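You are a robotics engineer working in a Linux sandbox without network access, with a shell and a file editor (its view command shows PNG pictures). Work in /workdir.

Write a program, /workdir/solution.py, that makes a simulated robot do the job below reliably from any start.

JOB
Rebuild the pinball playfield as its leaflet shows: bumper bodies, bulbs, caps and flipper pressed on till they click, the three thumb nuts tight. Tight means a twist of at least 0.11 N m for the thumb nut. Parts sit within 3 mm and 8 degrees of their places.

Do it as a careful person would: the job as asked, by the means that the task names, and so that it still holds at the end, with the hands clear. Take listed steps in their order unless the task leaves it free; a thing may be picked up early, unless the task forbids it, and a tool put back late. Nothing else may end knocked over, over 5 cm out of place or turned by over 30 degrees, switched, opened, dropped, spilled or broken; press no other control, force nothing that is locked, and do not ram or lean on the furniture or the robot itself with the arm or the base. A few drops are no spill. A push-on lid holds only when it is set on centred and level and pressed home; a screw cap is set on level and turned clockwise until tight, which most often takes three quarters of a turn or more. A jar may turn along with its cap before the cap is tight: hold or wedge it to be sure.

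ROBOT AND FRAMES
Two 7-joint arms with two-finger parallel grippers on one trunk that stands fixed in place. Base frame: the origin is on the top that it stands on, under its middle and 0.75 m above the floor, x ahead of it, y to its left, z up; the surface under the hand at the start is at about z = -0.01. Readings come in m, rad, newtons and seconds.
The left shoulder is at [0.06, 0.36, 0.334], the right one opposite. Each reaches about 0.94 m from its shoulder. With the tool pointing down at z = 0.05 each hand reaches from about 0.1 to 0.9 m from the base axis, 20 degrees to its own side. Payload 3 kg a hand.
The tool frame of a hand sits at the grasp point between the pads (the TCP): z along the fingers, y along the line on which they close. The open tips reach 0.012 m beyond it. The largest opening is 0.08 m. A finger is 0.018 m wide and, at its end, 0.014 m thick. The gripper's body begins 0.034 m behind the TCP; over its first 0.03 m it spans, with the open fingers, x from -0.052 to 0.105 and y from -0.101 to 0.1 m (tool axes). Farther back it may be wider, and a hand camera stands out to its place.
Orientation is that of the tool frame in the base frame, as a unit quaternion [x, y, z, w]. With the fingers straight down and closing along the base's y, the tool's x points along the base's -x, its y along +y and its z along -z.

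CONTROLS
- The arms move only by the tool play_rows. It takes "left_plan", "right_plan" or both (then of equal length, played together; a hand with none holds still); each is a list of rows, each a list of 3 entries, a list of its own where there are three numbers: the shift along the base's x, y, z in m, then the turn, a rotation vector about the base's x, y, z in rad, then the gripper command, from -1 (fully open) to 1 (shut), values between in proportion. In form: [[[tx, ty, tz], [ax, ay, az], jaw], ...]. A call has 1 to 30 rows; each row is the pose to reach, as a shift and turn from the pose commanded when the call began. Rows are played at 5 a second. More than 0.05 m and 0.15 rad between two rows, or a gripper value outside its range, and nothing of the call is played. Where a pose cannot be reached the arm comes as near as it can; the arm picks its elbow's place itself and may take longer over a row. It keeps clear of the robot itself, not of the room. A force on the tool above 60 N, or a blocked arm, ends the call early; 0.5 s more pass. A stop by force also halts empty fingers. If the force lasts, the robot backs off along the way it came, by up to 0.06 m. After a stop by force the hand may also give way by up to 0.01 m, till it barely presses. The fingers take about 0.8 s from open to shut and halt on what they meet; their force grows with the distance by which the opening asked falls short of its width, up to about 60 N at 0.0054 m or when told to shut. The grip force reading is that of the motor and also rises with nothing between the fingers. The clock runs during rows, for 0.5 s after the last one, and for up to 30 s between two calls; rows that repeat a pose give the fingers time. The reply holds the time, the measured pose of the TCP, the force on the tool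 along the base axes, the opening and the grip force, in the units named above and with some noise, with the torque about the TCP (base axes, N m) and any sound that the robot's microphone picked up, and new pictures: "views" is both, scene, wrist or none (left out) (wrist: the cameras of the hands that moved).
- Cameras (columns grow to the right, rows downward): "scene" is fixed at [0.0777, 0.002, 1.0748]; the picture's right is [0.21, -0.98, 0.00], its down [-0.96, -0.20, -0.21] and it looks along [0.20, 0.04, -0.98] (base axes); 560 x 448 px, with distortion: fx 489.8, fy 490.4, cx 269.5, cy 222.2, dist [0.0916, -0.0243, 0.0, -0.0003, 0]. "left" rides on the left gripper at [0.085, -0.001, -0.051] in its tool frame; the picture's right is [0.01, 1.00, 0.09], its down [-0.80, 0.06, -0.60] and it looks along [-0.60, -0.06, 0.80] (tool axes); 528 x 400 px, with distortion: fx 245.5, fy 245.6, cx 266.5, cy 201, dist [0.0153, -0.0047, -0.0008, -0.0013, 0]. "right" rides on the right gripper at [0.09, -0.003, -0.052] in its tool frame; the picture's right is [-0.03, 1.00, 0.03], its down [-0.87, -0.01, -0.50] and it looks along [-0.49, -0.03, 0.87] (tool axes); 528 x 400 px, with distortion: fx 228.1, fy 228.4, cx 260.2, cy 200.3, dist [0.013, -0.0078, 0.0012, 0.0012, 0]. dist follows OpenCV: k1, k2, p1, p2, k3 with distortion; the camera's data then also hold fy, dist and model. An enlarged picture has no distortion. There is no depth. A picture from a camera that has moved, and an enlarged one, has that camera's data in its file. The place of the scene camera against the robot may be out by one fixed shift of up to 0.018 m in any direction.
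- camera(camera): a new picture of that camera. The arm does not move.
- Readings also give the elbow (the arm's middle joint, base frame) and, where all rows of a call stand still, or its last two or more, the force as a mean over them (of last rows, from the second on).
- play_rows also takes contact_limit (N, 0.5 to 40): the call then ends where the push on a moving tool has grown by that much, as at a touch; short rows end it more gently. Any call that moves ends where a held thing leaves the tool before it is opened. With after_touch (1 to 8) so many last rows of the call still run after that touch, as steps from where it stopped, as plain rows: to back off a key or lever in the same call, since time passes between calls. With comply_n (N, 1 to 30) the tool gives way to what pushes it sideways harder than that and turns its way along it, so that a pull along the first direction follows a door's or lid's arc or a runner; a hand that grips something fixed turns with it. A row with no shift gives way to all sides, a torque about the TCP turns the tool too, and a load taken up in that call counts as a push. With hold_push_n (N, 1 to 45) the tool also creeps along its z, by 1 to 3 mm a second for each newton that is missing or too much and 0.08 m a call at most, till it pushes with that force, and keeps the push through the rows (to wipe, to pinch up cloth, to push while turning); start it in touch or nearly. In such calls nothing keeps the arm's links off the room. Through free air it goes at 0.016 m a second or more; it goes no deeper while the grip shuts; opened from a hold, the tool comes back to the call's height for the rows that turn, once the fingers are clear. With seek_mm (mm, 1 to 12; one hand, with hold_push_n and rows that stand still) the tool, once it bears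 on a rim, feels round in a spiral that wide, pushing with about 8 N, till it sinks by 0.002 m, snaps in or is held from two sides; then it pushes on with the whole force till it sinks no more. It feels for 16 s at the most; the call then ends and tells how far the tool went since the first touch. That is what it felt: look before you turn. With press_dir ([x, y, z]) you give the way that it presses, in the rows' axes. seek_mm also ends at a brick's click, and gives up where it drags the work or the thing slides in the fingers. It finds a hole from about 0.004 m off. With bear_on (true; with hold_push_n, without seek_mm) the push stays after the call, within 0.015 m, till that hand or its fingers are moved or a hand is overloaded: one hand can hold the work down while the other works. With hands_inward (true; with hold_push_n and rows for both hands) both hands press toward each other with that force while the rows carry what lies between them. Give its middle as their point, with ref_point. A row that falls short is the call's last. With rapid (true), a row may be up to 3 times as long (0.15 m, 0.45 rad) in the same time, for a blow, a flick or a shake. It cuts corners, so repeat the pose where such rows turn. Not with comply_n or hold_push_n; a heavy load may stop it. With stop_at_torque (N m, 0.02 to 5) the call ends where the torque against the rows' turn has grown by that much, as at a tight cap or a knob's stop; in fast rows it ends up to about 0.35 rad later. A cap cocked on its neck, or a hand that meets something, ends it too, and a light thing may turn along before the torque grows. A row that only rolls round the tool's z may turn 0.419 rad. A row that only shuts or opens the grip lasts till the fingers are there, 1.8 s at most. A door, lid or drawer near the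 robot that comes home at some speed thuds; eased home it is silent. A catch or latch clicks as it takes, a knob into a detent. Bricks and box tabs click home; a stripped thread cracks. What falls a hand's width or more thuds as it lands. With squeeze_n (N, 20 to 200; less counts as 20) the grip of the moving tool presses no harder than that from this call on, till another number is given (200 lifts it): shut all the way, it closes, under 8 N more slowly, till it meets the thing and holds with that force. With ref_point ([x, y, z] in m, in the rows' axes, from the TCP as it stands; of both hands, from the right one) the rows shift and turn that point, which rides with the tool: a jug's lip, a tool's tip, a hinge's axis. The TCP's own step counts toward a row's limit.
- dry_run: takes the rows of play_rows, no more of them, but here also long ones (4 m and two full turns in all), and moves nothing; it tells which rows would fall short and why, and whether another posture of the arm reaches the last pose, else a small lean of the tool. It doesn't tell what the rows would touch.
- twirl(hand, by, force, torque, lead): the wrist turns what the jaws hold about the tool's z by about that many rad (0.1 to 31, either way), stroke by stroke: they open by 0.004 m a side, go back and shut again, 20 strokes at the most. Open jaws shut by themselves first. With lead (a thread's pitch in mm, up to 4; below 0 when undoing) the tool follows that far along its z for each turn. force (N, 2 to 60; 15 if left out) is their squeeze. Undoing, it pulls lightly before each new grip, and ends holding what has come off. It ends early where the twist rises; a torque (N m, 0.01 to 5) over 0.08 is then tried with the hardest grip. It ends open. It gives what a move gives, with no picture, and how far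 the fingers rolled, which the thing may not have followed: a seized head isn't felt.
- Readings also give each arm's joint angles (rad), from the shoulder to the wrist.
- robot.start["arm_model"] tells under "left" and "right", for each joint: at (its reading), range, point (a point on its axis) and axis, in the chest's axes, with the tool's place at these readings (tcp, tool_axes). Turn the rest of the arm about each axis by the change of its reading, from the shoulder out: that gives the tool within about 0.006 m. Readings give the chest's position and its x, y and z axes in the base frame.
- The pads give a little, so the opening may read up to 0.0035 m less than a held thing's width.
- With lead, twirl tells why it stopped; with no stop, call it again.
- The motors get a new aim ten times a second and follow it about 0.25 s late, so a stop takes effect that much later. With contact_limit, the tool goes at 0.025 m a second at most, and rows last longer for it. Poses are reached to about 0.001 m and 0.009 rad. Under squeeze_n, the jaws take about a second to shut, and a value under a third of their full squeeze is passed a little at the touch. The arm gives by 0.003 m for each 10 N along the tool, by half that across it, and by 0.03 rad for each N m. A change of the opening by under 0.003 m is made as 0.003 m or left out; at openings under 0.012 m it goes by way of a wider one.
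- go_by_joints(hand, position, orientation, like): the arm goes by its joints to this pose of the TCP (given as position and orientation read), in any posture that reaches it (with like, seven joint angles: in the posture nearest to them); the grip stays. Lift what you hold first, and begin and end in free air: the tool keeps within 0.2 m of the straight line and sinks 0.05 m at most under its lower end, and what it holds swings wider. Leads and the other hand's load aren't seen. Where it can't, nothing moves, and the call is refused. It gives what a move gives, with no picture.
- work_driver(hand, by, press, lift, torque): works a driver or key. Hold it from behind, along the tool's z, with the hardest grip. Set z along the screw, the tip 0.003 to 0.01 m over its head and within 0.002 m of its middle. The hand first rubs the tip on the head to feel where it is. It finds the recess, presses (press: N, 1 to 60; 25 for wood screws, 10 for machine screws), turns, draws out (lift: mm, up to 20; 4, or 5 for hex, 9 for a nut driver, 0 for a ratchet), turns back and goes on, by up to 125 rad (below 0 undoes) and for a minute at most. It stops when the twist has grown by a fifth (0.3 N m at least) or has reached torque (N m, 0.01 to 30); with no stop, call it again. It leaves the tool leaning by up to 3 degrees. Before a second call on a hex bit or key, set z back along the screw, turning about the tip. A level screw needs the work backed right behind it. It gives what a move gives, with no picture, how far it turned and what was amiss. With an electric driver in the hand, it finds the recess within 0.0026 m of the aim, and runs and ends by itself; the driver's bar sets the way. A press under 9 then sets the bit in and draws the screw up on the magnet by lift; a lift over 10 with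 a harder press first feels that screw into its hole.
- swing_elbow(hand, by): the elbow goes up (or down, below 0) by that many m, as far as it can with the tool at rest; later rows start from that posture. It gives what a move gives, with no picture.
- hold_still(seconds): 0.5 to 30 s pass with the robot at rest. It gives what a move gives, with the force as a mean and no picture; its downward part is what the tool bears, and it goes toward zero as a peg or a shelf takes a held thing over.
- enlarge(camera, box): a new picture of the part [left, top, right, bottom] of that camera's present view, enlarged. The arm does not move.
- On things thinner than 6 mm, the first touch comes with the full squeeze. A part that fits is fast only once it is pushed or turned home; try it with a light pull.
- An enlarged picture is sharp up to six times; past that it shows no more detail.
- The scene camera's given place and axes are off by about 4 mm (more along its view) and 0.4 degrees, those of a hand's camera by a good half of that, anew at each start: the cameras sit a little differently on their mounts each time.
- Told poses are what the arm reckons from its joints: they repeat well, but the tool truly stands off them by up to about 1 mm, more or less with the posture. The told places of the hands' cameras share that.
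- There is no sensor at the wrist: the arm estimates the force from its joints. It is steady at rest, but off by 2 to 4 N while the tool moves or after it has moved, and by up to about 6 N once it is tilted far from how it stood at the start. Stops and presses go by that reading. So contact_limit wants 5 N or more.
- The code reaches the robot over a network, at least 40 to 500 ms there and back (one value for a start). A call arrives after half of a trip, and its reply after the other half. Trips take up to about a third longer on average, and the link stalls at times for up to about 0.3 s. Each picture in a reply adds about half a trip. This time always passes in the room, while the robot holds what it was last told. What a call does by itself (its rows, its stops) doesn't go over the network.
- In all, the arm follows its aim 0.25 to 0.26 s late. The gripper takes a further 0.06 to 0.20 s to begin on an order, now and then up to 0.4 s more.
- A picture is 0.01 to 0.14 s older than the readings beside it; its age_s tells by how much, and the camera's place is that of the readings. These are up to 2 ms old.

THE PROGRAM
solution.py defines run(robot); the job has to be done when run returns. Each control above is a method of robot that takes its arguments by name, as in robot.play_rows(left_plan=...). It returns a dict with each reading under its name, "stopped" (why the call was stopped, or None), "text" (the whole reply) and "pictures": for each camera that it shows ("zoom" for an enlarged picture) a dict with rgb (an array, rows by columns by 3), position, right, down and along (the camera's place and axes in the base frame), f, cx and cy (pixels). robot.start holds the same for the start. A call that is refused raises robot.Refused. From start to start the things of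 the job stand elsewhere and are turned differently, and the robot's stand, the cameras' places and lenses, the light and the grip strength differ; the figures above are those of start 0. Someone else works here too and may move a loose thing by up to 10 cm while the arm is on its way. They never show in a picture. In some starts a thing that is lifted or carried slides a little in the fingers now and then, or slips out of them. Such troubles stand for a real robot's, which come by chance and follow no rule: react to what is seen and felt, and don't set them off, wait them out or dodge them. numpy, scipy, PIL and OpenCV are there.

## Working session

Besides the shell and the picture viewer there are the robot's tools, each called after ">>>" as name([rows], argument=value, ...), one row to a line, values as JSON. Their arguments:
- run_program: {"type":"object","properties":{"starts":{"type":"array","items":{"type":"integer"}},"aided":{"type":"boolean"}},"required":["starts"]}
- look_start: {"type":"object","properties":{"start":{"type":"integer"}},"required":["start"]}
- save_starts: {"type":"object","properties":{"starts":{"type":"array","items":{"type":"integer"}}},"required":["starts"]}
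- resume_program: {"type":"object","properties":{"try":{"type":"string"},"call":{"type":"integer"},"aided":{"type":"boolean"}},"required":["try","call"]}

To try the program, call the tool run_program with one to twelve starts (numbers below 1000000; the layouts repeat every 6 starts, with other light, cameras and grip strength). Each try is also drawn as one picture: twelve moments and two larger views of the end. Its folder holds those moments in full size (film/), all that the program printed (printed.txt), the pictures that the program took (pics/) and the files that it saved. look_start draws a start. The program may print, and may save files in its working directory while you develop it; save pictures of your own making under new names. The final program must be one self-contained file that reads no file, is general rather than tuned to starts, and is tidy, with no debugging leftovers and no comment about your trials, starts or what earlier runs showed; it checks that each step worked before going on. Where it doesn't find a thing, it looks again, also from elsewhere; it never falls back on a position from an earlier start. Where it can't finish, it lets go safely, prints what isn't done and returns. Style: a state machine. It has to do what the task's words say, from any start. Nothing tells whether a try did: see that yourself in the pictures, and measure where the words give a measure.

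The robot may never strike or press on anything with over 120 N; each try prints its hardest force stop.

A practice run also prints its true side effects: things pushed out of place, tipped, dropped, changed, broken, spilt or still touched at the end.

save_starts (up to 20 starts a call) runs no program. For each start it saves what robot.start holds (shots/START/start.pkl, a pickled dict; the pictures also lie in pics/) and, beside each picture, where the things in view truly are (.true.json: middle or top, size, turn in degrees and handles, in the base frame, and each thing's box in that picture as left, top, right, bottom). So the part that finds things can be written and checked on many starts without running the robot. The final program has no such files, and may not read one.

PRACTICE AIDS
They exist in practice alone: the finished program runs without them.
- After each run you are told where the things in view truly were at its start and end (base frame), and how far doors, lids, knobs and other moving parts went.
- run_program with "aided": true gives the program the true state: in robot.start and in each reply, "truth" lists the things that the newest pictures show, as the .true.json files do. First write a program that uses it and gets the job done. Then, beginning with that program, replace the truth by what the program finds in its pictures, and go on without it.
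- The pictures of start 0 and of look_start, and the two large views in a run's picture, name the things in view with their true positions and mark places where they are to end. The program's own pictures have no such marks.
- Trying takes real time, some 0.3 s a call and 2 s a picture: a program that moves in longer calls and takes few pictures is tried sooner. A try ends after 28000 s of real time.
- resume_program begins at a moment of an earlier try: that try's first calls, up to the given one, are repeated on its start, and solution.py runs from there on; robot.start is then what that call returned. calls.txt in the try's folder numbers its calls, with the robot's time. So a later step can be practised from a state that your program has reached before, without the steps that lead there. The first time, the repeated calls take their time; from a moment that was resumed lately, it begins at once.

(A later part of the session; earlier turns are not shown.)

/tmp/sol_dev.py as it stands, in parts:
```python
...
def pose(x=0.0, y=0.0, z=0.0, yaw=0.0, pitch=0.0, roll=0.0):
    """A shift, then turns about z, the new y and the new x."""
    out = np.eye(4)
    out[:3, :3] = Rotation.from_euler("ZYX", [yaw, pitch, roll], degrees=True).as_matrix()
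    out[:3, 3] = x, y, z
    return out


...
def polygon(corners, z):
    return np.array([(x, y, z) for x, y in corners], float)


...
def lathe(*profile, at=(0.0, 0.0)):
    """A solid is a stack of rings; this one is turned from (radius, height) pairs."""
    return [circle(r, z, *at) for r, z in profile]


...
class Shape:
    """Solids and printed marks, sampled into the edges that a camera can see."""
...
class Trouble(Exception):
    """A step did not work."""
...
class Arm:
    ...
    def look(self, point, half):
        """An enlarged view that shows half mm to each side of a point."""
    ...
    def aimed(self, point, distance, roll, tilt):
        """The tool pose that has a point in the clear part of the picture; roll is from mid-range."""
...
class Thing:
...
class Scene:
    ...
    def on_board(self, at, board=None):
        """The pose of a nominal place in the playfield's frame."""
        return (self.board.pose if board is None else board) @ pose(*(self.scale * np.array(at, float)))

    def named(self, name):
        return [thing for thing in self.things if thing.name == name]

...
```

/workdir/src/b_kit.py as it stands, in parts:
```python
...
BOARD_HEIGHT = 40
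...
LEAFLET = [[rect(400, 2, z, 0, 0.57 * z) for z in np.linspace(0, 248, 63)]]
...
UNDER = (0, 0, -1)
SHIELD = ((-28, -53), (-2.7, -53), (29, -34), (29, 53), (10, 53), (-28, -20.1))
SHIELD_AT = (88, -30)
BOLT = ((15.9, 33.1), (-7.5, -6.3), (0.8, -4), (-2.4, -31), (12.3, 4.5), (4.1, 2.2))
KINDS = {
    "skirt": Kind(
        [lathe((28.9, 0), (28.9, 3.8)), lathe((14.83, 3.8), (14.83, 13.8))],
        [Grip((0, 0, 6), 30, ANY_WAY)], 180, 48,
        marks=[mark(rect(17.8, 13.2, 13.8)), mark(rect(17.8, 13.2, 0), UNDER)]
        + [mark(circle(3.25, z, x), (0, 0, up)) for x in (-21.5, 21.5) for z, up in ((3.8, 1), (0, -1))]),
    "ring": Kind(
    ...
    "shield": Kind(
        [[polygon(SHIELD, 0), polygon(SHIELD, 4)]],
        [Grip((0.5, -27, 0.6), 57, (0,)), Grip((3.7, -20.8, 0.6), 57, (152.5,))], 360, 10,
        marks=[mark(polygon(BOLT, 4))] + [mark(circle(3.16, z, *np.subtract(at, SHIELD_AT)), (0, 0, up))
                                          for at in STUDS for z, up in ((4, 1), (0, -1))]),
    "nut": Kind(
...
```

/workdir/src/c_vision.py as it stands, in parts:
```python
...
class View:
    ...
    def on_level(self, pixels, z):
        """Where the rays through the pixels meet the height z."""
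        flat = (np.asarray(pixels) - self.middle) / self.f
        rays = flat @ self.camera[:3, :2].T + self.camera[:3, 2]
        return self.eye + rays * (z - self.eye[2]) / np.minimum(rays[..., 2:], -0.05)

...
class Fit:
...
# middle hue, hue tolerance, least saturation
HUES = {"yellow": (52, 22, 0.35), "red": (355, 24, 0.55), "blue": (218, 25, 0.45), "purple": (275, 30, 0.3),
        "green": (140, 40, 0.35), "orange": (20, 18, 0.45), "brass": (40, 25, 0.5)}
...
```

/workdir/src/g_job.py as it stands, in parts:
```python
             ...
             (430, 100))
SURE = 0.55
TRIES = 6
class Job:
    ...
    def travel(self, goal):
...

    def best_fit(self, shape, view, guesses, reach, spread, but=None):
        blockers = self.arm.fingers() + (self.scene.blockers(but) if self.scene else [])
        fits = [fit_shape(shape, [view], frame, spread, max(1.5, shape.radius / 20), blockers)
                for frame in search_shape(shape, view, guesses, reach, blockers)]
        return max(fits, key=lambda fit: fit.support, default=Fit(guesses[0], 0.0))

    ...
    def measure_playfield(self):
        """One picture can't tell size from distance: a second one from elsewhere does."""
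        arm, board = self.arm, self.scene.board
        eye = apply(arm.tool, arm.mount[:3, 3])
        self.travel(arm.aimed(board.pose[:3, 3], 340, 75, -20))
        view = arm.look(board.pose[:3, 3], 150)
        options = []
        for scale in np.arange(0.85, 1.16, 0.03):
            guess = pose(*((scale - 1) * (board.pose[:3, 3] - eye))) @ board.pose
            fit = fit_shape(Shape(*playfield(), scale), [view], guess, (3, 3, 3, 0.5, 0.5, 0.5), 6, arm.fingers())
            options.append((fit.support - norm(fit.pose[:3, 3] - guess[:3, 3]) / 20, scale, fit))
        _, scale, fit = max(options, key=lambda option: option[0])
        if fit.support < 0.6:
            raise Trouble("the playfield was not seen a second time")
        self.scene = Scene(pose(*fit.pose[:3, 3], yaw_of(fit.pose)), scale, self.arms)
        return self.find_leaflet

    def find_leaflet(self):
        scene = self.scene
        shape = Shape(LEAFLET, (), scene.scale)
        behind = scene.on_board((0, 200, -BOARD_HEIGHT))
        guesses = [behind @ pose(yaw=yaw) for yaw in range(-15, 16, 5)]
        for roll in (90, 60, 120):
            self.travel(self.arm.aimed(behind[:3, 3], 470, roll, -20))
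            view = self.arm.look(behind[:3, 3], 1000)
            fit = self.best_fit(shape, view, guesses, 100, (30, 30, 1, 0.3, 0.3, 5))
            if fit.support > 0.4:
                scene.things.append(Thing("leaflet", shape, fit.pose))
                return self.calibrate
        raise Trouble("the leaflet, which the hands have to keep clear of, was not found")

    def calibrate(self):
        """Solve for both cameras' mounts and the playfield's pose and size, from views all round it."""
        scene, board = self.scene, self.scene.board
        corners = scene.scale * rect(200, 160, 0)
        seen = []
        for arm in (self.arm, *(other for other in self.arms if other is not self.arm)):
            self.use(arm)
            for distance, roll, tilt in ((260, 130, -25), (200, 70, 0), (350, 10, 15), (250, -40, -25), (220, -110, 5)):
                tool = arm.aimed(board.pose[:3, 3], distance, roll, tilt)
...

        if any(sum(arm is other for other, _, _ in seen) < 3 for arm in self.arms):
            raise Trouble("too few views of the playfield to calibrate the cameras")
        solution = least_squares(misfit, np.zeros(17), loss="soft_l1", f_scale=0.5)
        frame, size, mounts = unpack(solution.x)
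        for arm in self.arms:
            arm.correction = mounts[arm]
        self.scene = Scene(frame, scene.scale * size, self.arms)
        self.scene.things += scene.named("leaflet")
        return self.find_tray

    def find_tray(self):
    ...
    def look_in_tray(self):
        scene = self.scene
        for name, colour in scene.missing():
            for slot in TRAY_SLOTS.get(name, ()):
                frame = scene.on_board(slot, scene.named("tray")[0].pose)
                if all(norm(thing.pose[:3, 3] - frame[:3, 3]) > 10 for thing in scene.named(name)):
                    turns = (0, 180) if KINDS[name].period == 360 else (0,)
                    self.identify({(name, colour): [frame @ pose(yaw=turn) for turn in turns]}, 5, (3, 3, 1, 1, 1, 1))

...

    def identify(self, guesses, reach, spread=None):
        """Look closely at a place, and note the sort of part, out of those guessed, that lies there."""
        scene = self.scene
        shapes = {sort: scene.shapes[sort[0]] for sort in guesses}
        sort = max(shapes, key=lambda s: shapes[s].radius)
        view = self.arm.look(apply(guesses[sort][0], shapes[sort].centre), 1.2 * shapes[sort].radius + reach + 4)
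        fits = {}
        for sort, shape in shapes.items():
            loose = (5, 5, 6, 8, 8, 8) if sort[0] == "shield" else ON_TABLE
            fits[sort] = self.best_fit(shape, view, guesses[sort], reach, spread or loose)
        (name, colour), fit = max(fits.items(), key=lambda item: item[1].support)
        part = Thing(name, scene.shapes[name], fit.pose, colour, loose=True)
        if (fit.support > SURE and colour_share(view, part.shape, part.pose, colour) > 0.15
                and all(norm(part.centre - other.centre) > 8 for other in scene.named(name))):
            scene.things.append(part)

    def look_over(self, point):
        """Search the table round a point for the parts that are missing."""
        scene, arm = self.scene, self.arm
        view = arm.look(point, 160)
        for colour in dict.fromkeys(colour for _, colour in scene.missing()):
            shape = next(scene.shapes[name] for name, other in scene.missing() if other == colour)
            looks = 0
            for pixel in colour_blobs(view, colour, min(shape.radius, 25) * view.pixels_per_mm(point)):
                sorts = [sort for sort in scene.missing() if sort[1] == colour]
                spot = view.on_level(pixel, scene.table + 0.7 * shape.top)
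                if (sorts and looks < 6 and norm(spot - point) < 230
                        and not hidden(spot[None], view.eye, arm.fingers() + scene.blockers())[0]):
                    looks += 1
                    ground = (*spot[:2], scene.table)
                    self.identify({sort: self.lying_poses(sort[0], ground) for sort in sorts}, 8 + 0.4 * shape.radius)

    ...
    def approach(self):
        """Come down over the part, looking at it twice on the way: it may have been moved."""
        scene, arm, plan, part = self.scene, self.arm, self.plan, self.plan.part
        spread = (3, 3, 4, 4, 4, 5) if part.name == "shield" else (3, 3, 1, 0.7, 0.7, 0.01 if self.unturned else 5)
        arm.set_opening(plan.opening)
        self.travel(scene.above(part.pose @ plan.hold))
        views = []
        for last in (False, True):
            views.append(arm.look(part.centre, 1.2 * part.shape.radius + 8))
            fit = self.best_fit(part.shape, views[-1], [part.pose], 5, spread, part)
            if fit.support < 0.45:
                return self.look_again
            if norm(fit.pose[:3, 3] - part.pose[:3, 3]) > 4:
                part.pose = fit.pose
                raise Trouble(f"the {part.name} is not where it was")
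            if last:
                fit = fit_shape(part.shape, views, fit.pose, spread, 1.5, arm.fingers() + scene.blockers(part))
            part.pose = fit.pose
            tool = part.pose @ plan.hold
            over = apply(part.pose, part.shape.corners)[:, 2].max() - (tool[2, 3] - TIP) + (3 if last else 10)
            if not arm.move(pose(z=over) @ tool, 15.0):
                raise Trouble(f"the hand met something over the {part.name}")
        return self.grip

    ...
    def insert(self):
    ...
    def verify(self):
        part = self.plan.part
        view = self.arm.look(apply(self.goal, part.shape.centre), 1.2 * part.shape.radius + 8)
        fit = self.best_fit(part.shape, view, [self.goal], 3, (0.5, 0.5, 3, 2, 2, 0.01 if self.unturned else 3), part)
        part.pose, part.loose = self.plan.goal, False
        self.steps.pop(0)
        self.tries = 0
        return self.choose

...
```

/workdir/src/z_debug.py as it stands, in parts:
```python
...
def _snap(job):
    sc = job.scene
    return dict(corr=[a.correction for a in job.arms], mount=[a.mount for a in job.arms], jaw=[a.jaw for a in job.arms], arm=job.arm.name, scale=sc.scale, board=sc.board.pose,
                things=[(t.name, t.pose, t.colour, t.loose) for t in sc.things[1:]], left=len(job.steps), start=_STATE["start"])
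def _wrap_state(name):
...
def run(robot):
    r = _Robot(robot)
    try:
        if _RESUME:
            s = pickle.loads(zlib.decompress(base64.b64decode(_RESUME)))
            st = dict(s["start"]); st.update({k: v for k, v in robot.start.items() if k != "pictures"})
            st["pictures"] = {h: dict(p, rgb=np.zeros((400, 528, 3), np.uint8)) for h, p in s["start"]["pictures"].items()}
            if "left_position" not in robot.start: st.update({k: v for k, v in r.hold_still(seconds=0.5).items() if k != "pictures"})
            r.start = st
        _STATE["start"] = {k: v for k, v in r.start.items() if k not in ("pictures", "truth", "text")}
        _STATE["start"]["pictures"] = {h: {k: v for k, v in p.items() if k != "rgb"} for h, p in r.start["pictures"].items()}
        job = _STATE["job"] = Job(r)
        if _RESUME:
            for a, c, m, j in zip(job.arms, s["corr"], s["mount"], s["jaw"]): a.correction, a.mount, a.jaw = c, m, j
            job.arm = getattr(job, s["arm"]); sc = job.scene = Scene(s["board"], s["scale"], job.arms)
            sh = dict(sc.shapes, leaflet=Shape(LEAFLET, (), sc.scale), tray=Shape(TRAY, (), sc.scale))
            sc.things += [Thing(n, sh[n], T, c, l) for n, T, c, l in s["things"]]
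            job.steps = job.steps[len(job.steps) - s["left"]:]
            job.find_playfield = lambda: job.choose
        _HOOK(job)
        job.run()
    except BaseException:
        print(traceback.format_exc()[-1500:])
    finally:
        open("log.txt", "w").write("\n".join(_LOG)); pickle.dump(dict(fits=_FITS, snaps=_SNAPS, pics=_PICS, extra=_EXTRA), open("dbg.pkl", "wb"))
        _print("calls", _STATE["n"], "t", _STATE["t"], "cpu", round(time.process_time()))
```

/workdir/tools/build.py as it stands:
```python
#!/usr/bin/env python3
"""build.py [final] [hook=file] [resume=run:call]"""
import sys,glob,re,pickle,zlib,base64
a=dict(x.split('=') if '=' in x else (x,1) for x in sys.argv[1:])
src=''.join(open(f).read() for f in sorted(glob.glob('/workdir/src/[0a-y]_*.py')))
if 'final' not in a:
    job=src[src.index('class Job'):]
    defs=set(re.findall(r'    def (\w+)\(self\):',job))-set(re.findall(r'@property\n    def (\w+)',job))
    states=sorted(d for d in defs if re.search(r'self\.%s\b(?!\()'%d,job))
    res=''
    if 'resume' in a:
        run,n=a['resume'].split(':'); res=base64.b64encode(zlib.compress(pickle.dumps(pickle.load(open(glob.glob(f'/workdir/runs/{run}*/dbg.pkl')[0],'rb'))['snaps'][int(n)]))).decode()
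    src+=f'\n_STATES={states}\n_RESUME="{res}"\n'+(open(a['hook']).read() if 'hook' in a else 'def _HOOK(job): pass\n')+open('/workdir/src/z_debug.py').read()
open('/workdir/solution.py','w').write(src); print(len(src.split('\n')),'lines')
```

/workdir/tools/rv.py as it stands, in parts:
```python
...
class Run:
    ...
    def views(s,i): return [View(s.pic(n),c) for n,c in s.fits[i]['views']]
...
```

```bash
cd /workdir && cat > tools/ed.py <<'EOF'
class F:
    def __init__(s,p): s.p='/workdir/src/'+p; s.s=open(s.p).read()
    def rep(s,a,b,n=1):
        assert s.s.count(a)==n,(a,s.s.count(a)); s.s=s.s.replace(a,b); s.w(); return s
    def between(s,a,b,new):
        i=s.s.index(a); j=s.s.index(b,i); s.s=s.s[:i]+new+s.s[j:]; s.w(); return s
    def w(s): open(s.p,'w').write(s.s)
EOF
python3 - <<'EOF'
import sys; sys.path.insert(0,'tools')
from ed import F
f=F('b_kit.py')
f.rep("lathe((28.9, 0), (28.9, 3.8)), lathe((14.83, 3.8), (14.83, 13.8))","lathe((28.9, 0), (28.9, 3.4)), lathe((14.83, 3.4), (14.83, 13.5))").rep("13.2, 13.8)","13.2, 13.5)").rep("((3.8, 1)","((3.4, 1)")
f.rep("polygon(SHIELD, 4)","polygon(SHIELD, 3.7)").rep("polygon(BOLT, 4)","polygon(BOLT, 3.8)").rep("for z, up in ((4, 1), (0, -1))","for z, up in ((3.7, 1), (0, -1))")
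f.rep("((-28, -53), (-2.7, -53), (29, -34), (29, 53), (10, 53), (-28, -20.1))","((-28.1, -52.9), (-2.8, -52.9), (28.9, -33.9), (28.9, 53), (9.9, 53), (-28.1, -19.9))")
f=F('c_vision.py')
f.rep('"yellow": (52, 22, 0.35), "red": (355, 24, 0.55), "blue": (218, 25, 0.45)','"yellow": (56, 14, 0.3), "red": (0, 22, 0.55), "blue": (220, 25, 0.35)')
f=F('g_job.py')
f.rep("SURE = 0.55","SURE = 0.7")
f.rep("def best_fit(self, shape, view, guesses, reach, spread, but=None):","def best_fit(self, shape, view, guesses, reach, spread, but=None, least=0.7):")
f.rep("max(1.5, shape.radius / 20), blockers)\n","max(1.5, shape.radius / 20), blockers, least=least)\n").rep("Fit(guesses[0], 0.0)","Fit(guesses[0])")
f.rep("""scale, self.arms)
        return self.find_leaflet
""","""scale, self.arms)
        return self.calibrate
""")
f.between("    def find_leaflet","    def calibrate","")
f.rep("""        self.scene.things += scene.named("leaflet")
        return self.find_tray
""","""        return self.find_leaflet

    def find_leaflet(self):
        scene, arm = self.scene, self.arm
        behind = scene.on_board((-50, 190, -BOARD_HEIGHT))
        guesses = [behind @ pose(yaw=yaw) for yaw in (0, -6, 6)]
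        shapes = [Shape(LEAFLET, (), size) for size in np.arange(0.91, 1.16, 0.03)]
        for roll in (90, 60, 120):
            self.travel(arm.aimed(behind[:3, 3], 450, roll, -20))
            view = arm.look(behind[:3, 3], 1000)
            fits = {shape: self.best_fit(shape, view, guesses, 140, (30, 30, 1, 0.3, 0.3, 2)) for shape in shapes}
            shape, fit = max(fits.items(), key=lambda item: item[1].support)
            if fit.support > 0.55:
                scene.things.append(Thing("leaflet", shape, fit.pose))
                return self.find_tray
        raise Trouble("the leaflet, which the hands have to keep clear of, was not found")
""")
f.rep("spot = view.on_level(pixel, scene.table + 0.7 * shape.top)","spot = view.on_level(pixel, scene.table + max(0.7 * shape.top, 12))")
f.rep("fit = self.best_fit(part.shape, views[-1], [part.pose], 5, spread, part)","fit = self.best_fit(part.shape, views[-1], [part.pose], 5, spread, part, least=0.4)")
f.rep("0.01 if self.unturned else 3), part)","0.01 if self.unturned else 3), part, least=0)")
f.rep("""                    turns = (0, 180) if KINDS[name].period == 360 else (0,)
                    self.identify({(name, colour): [frame @ pose(yaw=turn) for turn in turns]}, 5, (3, 3, 1, 1, 1, 1))""","""                    self.identify({(name, colour): [frame]}, 5, (3, 3, 0.7, 0.5, 0.5, 0.3), least=0.4)""")
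f.rep("def identify(self, guesses, reach, spread=None):","def identify(self, guesses, reach, spread=None, least=0.7):").rep("reach, spread or loose)","reach, spread or loose, least=least)")
f.rep("if (fit.support > SURE and colour_share","if (fit.support > (0.55 if spread else SURE) and colour_share")
f=F('z_debug.py')
f.rep("things=[(t.name,","leaflet=sc.named('leaflet')[0].shape.radius / 200, things=[(t.name,").rep("leaflet=Shape(LEAFLET, (), sc.scale)","leaflet=Shape(LEAFLET, (), s['leaflet'])")
EOF
python3 tools/build.py
```

```text
1499 lines
```

>>> run_program(starts=[0,1,2,3,4,5])

```text
start 0: the program ran to its end; ended at 654 s after 454 calls; force stops 0; side effects: none; picture: runs/011_start0/film.png
truly, at the start (base frame, m): bumper skirt middle [0.358, 0.244, -0.003], turned -80.0 degrees; bumper ring middle [0.52, -0.174, 0.023], turned -93.0 degrees; bumper skirt middle [0.3, 0.359, -0.003], turned -139.0 degrees; bumper ring middle [0.515, -0.26, 0.023], turned -93.0 degrees; green post middle [0.169, 0.181, 0.003], turned 95.0 degrees; green post middle [0.249, 0.134, 0.003], turned 88.0 degrees; green post middle [0.207, 0.061, 0.003], turned 57.0 degrees; slingshot shield middle [0.365, -0.18, 0.002], turned -93.0 degrees; purple target middle [0.444, -0.256, 0.017], turned -93.0 degrees; red bumper body middle [0.451, 0.198, 0.009], turned 68.0 degrees; white bulb middle [0.45, -0.146, 0.012], turned 87.0 degrees; red bumper cap middle [0.539, 0.195, 0.001], turned 77.0 degrees; blue bumper body middle [0.442, 0.298, 0.009], turned 66.0 degrees; white bulb middle [0.447, -0.189, 0.012], turned 87.0 degrees; blue bumper cap middle [0.632, 0.329, 0.001], turned 63.0 degrees; thumb nut middle [0.17, -0.008, -0.003], turned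 115.0 degrees
truly, at the end (base frame, m): bumper skirt middle [0.439, 0.115, 0.035], turned -94.0 degrees; bumper ring middle [0.44, 0.115, 0.032], turned -93.0 degrees; bumper skirt middle [0.444, 0.027, 0.035], turned -94.0 degrees; bumper ring middle [0.443, 0.027, 0.032], turned -93.0 degrees; green post middle [0.169, 0.181, 0.003], turned 95.0 degrees; green post middle [0.249, 0.134, 0.003], turned 88.0 degrees; green post middle [0.207, 0.061, 0.003], turned 57.0 degrees; slingshot shield middle [0.365, -0.18, 0.002], turned -93.0 degrees; purple target middle [0.457, -0.049, 0.038], turned -93.0 degrees; red bumper body middle [0.439, 0.115, 0.061], turned 69.0 degrees; red bumper cap middle [0.439, 0.115, 0.085], turned 62.0 degrees; blue bumper body middle [0.444, 0.026, 0.061], turned 37.0 degrees; blue bumper cap middle [0.444, 0.026, 0.085], turned 19.0 degrees; thumb nut middle [0.17, -0.008, -0.003], turned 115.0 degrees; thumb nut middle [0.244, -0.072, -0.003], turned 121.0 degrees; thumb nut middle [0.299, -0.238, -0.003], turned 112.0 degrees
[382] grip: the flipper is not between the fingers
[396] grip: the flipper is not between the fingers
[410] grip: the flipper is not between the fingers
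[424] grip: the flipper is not between the fingers
[438] grip: the flipper is not between the fingers
[452] grip: the flipper is not between the fingers
[454] not done: white flipper at (26, -56)
[454] not done: green post at (107, 12)
[454] not done: green post at (107, -52)
[454] not done: green post at (70, -72)
[454] not done: orange shield at (88, -30)
[454] not done: brass nut at (107, 12)
[454] not done: brass nut at (107, -52)
[454] not done: brass nut at (70, -72)
calls 454 t 653.8 cpu 45

start 1: the program ran to its end; ended at 659 s after 516 calls; force stops 0; side effects: none; picture: runs/011_start1/film.png
truly, at the start (base frame, m): bumper skirt middle [0.349, 0.254, 0.0], turned -78.0 degrees; bumper ring middle [0.488, -0.178, 0.025], turned -93.0 degrees; bumper skirt middle [0.305, 0.343, 0.0], turned -111.0 degrees; bumper ring middle [0.483, -0.261, 0.025], turned -93.0 degrees; green post middle [0.232, 0.308, 0.006], turned 70.0 degrees; green post middle [0.207, 0.205, 0.006], turned 93.0 degrees; green post middle [0.145, 0.066, 0.006], turned 121.0 degrees; slingshot shield middle [0.313, -0.135, 0.002], turned -102.0 degrees; purple target middle [0.414, -0.257, 0.02], turned -93.0 degrees; red bumper body middle [0.427, 0.22, 0.012], turned 106.0 degrees; white bulb middle [0.42, -0.15, 0.015], turned 87.0 degrees; red bumper cap middle [0.517, 0.236, 0.004], turned 82.0 degrees; blue bumper body middle [0.434, 0.335, 0.012], turned 74.0 degrees; white bulb middle [0.417, -0.192, 0.015], turned 87.0 degrees; blue bumper cap middle [0.587, 0.342, 0.004], turned 87.0 degrees; thumb nut middle [0.246, -0.013, 0.0], turned 123.0 degrees
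truly, at the end (base frame, m): bumper skirt middle [0.411, 0.111, 0.038], turned -93.0 degrees; bumper ring middle [0.411, 0.111, 0.035], turned -93.0 degrees; bumper skirt middle [0.415, 0.024, 0.038], turned -93.0 degrees; bumper ring middle [0.414, 0.024, 0.035], turned -93.0 degrees; green post middle [0.297, -0.018, 0.043], turned 26.0 degrees; green post middle [0.372, -0.058, 0.043], turned 63.0 degrees; green post middle [0.313, -0.053, 0.043], turned 102.0 degrees; slingshot shield middle [0.313, -0.135, 0.002], turned -102.0 degrees; purple target middle [0.427, -0.049, 0.041], turned -94.0 degrees; red bumper body middle [0.41, 0.11, 0.062], turned 107.0 degrees; red bumper cap middle [0.41, 0.11, 0.085], turned 51.0 degrees; blue bumper body middle [0.415, 0.024, 0.062], turned 28.0 degrees; blue bumper cap middle [0.415, 0.024, 0.085], turned 40.0 degrees; thumb nut middle [0.246, -0.013, 0.0], turned 123.0 degrees; thumb nut middle [0.129, 0.004, 0.0], turned 51.0 degrees; thumb nut middle [0.204, -0.123, 0.0], turned 102.0 degrees
[485] choose: no hand can take the post
[509] choose: no hand can take the shield
[510] choose: no hand can take the shield
[511] choose: no hand can take the shield
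[512] choose: no hand can take the shield
[513] choose: no hand can take the shield
[514] choose: no hand can take the shield
[516] not done: orange shield at (88, -30)
[516] not done: brass nut at (107, 12)
[516] not done: brass nut at (107, -52)
[516] not done: brass nut at (70, -72)
calls 516 t 658.7 cpu 47

start 2: the program ran to its end; ended at 185 s after 155 calls; force stops 0; side effects: none; picture: runs/011_start2/film.png
truly, at the start (base frame, m): bumper skirt middle [0.267, 0.252, 0.006], turned -59.0 degrees; bumper ring middle [0.534, -0.114, 0.034], turned -79.0 degrees; bumper skirt middle [0.188, 0.357, 0.006], turned -146.0 degrees; bumper ring middle [0.551, -0.206, 0.034], turned -79.0 degrees; green post middle [0.152, 0.214, 0.012], turned 69.0 degrees; green post middle [0.184, 0.076, 0.012], turned 74.0 degrees; green post middle [0.141, 0.115, 0.012], turned 96.0 degrees; slingshot shield middle [0.37, -0.163, 0.011], turned -76.0 degrees; purple target middle [0.474, -0.221, 0.028], turned -79.0 degrees; red bumper body middle [0.355, 0.27, 0.019], turned 117.0 degrees; white bulb middle [0.452, -0.102, 0.022], turned 101.0 degrees; red bumper cap middle [0.444, 0.297, 0.01], turned 95.0 degrees; blue bumper body middle [0.339, 0.378, 0.019], turned 91.0 degrees; white bulb middle [0.461, -0.149, 0.022], turned 101.0 degrees; blue bumper cap middle [0.443, 0.428, 0.01], turned 77.0 degrees; thumb nut middle [0.233, -0.085, 0.005], turned 126.0 degrees
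truly, at the end (base frame, m): bumper skirt middle [0.383, 0.149, 0.047], turned -80.0 degrees; bumper ring middle [0.534, -0.114, 0.034], turned -79.0 degrees; bumper skirt middle [0.188, 0.357, 0.006], turned -146.0 degrees; bumper ring middle [0.551, -0.206, 0.034], turned -79.0 degrees; green post middle [0.152, 0.214, 0.012], turned 69.0 degrees; green post middle [0.184, 0.076, 0.012], turned 74.0 degrees; green post middle [0.141, 0.115, 0.012], turned 96.0 degrees; slingshot shield middle [0.37, -0.163, 0.011], turned -76.0 degrees; purple target middle [0.474, -0.221, 0.028], turned -79.0 degrees; red bumper body middle [0.355, 0.27, 0.019], turned 117.0 degrees; white bulb middle [0.452, -0.102, 0.022], turned 101.0 degrees; red bumper cap middle [0.444, 0.297, 0.01], turned 95.0 degrees; blue bumper body middle [0.339, 0.378, 0.019], turned 91.0 degrees; white bulb middle [0.461, -0.149, 0.022], turned 101.0 degrees; blue bumper cap middle [0.443, 0.428, 0.01], turned 77.0 degrees; thumb nut middle [0.233, -0.085, 0.005], turned 126.0 degrees
[129] choose: no hand can take the skirt
[134] choose: no hand can take the skirt
[139] choose: no hand can take the skirt
[144] choose: no hand can take the skirt
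[149] choose: no hand can take the skirt
[154] choose: no hand can take the skirt
[155] not done: yellow skirt at (17, 52)
[155] not done: chrome ring at (-75, 42)
[155] not done: chrome ring at (17, 52)
[155] not done: red body at (-75, 42)
[155] not done: blue body at (17, 52)
[155] not done: white bulb at (-75, 42)
[155] not done: white bulb at (17, 52)
[155] not done: red cap at (-75, 42)
[155] not done: blue cap at (17, 52)
[155] not done: purple target at (95, 70)
[155] not done: white flipper at (26, -56)
[155] not done: green post at (107, 12)
[155] not done: green post at (107, -52)
[155] not done: green post at (70, -72)
[155] not done: orange shield at (88, -30)
[155] not done: brass nut at (107, 12)
[155] not done: brass nut at (107, -52)
[155] not done: brass nut at (70, -72)
calls 155 t 184.6 cpu 28

start 3: the program ran to its end; ended at 1366 s after 869 calls; force stops 4, the hardest at 92 N; side effects: none; picture: runs/011_start3/film.png
truly, at the start (base frame, m): bumper skirt middle [0.384, 0.201, -0.001], turned -78.0 degrees; bumper ring middle [0.498, -0.227, 0.025], turned -100.0 degrees; bumper skirt middle [0.333, 0.341, -0.001], turned -123.0 degrees; bumper ring middle [0.483, -0.315, 0.025], turned -100.0 degrees; green post middle [0.237, 0.167, 0.005], turned 103.0 degrees; green post middle [0.233, 0.077, 0.005], turned 89.0 degrees; green post middle [0.273, 0.134, 0.005], turned 56.0 degrees; slingshot shield middle [0.339, -0.216, 0.004], turned -100.0 degrees; purple target middle [0.41, -0.302, 0.02], turned -100.0 degrees; red bumper body middle [0.484, 0.203, 0.011], turned 90.0 degrees; white bulb middle [0.429, -0.191, 0.014], turned 80.0 degrees; red bumper cap middle [0.563, 0.157, 0.003], turned 78.0 degrees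; blue bumper body middle [0.498, 0.27, 0.011], turned 84.0 degrees; white bulb middle [0.422, -0.235, 0.014], turned 80.0 degrees; blue bumper cap middle [0.602, 0.299, 0.003], turned 105.0 degrees; thumb nut middle [0.188, 0.005, -0.001], turned 90.0 degrees
truly, at the end (base frame, m): bumper skirt middle [0.45, 0.069, 0.038], turned -99.0 degrees; bumper ring middle [0.444, -0.021, 0.035], turned -100.0 degrees; bumper skirt middle [0.444, -0.021, 0.038], turned -100.0 degrees; bumper ring middle [0.45, 0.07, 0.035], turned -99.0 degrees; slingshot shield middle [0.354, -0.077, 0.059], turned -100.0 degrees; purple target middle [0.449, -0.1, 0.041], turned -99.0 degrees; red bumper body middle [0.449, 0.069, 0.064], turned 89.0 degrees; red bumper cap middle [0.449, 0.069, 0.089], turned 64.0 degrees; blue bumper body middle [0.444, -0.021, 0.064], turned 52.0 degrees; blue bumper cap middle [0.444, -0.021, 0.089], turned 60.0 degrees; thumb nut middle [0.329, -0.091, 0.067], turned -130.0 degrees; thumb nut middle [0.275, -0.061, -0.001], turned 108.0 degrees; thumb nut middle [0.391, -0.102, 0.067], turned -99.0 degrees; white flipper middle [0.336, 0.007, 0.043], turned -99.0 degrees; cream wheel middle [0.306, -0.602, 0.01], turned -88.0 degrees; leaflet middle [0.516, -0.869, 0.116], turned -100.0 degrees
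[171] grip: the fingers met something beside the ring
[205] carry: the right hand did not arrive (stopped in row 2 (right hand): the force on the tool passed its limit at 77 N (the readings are from after the stop); the commanded pose is now the measured one)
[207] carry: the right hand did not arrive (stopped in row 2 (right hand): the force on the tool passed its limit at 92 N (the readings are from after the stop); the commanded pose is now the measured one)
[867] no brass nut was found
[869] not done: brass nut at (70, -72)
calls 869 t 1366.2 cpu 81

start 4: the program ran to its end; ended at 503 s after 363 calls; force stops 0; side effects: pin body red is still touched; picture: runs/011_start4/film.png
truly, at the start (base frame, m): bumper skirt middle [0.331, 0.252, -0.002], turned -63.0 degrees; bumper ring middle [0.506, -0.158, 0.025], turned -91.0 degrees; bumper skirt middle [0.295, 0.397, -0.002], turned -126.0 degrees; bumper ring middle [0.504, -0.248, 0.025], turned -91.0 degrees; green post middle [0.235, 0.284, 0.004], turned 109.0 degrees; green post middle [0.219, 0.109, 0.004], turned 54.0 degrees; green post middle [0.146, 0.111, 0.004], turned 114.0 degrees; slingshot shield middle [0.344, -0.17, 0.003], turned -91.0 degrees; purple target middle [0.429, -0.246, 0.02], turned -91.0 degrees; red bumper body middle [0.415, 0.236, 0.011], turned 84.0 degrees; white bulb middle [0.432, -0.132, 0.014], turned 89.0 degrees; red bumper cap middle [0.491, 0.27, 0.003], turned 97.0 degrees; blue bumper body middle [0.43, 0.36, 0.011], turned 104.0 degrees; white bulb middle [0.431, -0.176, 0.014], turned 89.0 degrees; blue bumper cap middle [0.528, 0.384, 0.003], turned 108.0 degrees; thumb nut middle [0.198, -0.056, -0.002], turned 120.0 degrees
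truly, at the end (base frame, m): bumper skirt middle [0.415, 0.129, 0.038], turned -91.0 degrees; bumper ring middle [0.414, 0.129, 0.035], turned -91.0 degrees; bumper skirt middle [0.423, 0.037, 0.038], turned -91.0 degrees; bumper ring middle [0.422, 0.037, 0.035], turned -91.0 degrees; green post middle [0.235, 0.284, 0.004], turned 109.0 degrees; green post middle [0.219, 0.109, 0.004], turned 54.0 degrees; green post middle [0.146, 0.111, 0.004], turned 114.0 degrees; slingshot shield middle [0.344, -0.17, 0.003], turned -91.0 degrees; purple target middle [0.429, -0.246, 0.02], turned -91.0 degrees; red bumper body middle [0.448, 0.537, 0.329], turned 104.0 degrees; white bulb middle [0.432, -0.132, 0.014], turned 89.0 degrees; red bumper cap middle [0.491, 0.27, 0.003], turned 97.0 degrees; blue bumper body middle [0.423, 0.037, 0.065], turned 59.0 degrees; white bulb middle [0.441, 0.537, 0.344], turned 88.0 degrees; blue bumper cap middle [0.528, 0.384, 0.003], turned 108.0 degrees; thumb nut middle [0.198, -0.056, -0.002], turned 120.0 degrees
[286] press: the bulb did not click
[302] press: the bulb did not click
[316] press: the bulb did not click
[330] press: the bulb did not click
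[344] press: the bulb did not click
[359] press: the bulb did not click
[363] not done: white bulb at (-75, 42)
[363] not done: white bulb at (17, 52)
[363] not done: red cap at (-75, 42)
[363] not done: blue cap at (17, 52)
[363] not done: purple target at (95, 70)
[363] not done: white flipper at (26, -56)
[363] not done: green post at (107, 12)
[363] not done: green post at (107, -52)
[363] not done: green post at (70, -72)
[363] not done: orange shield at (88, -30)
[363] not done: brass nut at (107, 12)
[363] not done: brass nut at (107, -52)
[363] not done: brass nut at (70, -72)
calls 363 t 502.6 cpu 36

start 5: the program ran to its end; ended at 134 s after 107 calls; force stops 0; side effects: none; picture: runs/011_start5/film.png
truly, at the start (base frame, m): bumper skirt middle [0.339, 0.216, -0.002], turned -80.0 degrees; bumper ring middle [0.516, -0.202, 0.027], turned -94.0 degrees; bumper skirt middle [0.254, 0.333, -0.002], turned -112.0 degrees; bumper ring middle [0.509, -0.299, 0.027], turned -94.0 degrees; green post middle [0.202, 0.254, 0.004], turned 98.0 degrees; green post middle [0.176, 0.153, 0.004], turned 63.0 degrees; green post middle [0.231, 0.184, 0.004], turned 71.0 degrees; slingshot shield middle [0.302, -0.201, 0.002], turned -89.0 degrees; purple target middle [0.428, -0.293, 0.021], turned -94.0 degrees; red bumper body middle [0.444, 0.23, 0.011], turned 75.0 degrees; white bulb middle [0.437, -0.17, 0.014], turned 86.0 degrees; red bumper cap middle [0.525, 0.203, 0.003], turned 94.0 degrees; blue bumper body middle [0.448, 0.316, 0.011], turned 78.0 degrees; white bulb middle [0.434, -0.218, 0.014], turned 86.0 degrees; blue bumper cap middle [0.535, 0.319, 0.003], turned 89.0 degrees; thumb nut middle [0.262, -0.079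, -0.003], turned 59.0 degrees
truly, at the end (base frame, m): bumper skirt middle [0.339, 0.216, -0.002], turned -80.0 degrees; bumper ring middle [0.516, -0.202, 0.027], turned -94.0 degrees; bumper skirt middle [0.254, 0.333, -0.002], turned -112.0 degrees; bumper ring middle [0.509, -0.299, 0.027], turned -94.0 degrees; green post middle [0.202, 0.254, 0.004], turned 98.0 degrees; green post middle [0.176, 0.153, 0.004], turned 63.0 degrees; green post middle [0.231, 0.184, 0.004], turned 71.0 degrees; slingshot shield middle [0.302, -0.201, 0.002], turned -89.0 degrees; purple target middle [0.428, -0.293, 0.021], turned -94.0 degrees; red bumper body middle [0.444, 0.23, 0.011], turned 75.0 degrees; white bulb middle [0.437, -0.17, 0.014], turned 86.0 degrees; red bumper cap middle [0.525, 0.203, 0.003], turned 94.0 degrees; blue bumper body middle [0.448, 0.316, 0.011], turned 78.0 degrees; white bulb middle [0.434, -0.218, 0.014], turned 86.0 degrees; blue bumper cap middle [0.535, 0.319, 0.003], turned 89.0 degrees; thumb nut middle [0.262, -0.079, -0.003], turned 59.0 degrees
[100] choose: no hand can take the skirt
[101] choose: no hand can take the skirt
[102] choose: no hand can take the skirt
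[103] choose: no hand can take the skirt
[104] choose: no hand can take the skirt
[105] choose: no hand can take the skirt
[107] not done: yellow skirt at (-75, 42)
[107] not done: yellow skirt at (17, 52)
[107] not done: chrome ring at (-75, 42)
[107] not done: chrome ring at (17, 52)
[107] not done: red body at (-75, 42)
[107] not done: blue body at (17, 52)
[107] not done: white bulb at (-75, 42)
[107] not done: white bulb at (17, 52)
[107] not done: red cap at (-75, 42)
[107] not done: blue cap at (17, 52)
[107] not done: purple target at (95, 70)
[107] not done: white flipper at (26, -56)
[107] not done: green post at (107, 12)
[107] not done: green post at (107, -52)
[107] not done: green post at (70, -72)
[107] not done: orange shield at (88, -30)
[107] not done: brass nut at (107, 12)
[107] not done: brass nut at (107, -52)
[107] not done: brass nut at (70, -72)
calls 107 t 133.8 cpu 34
```

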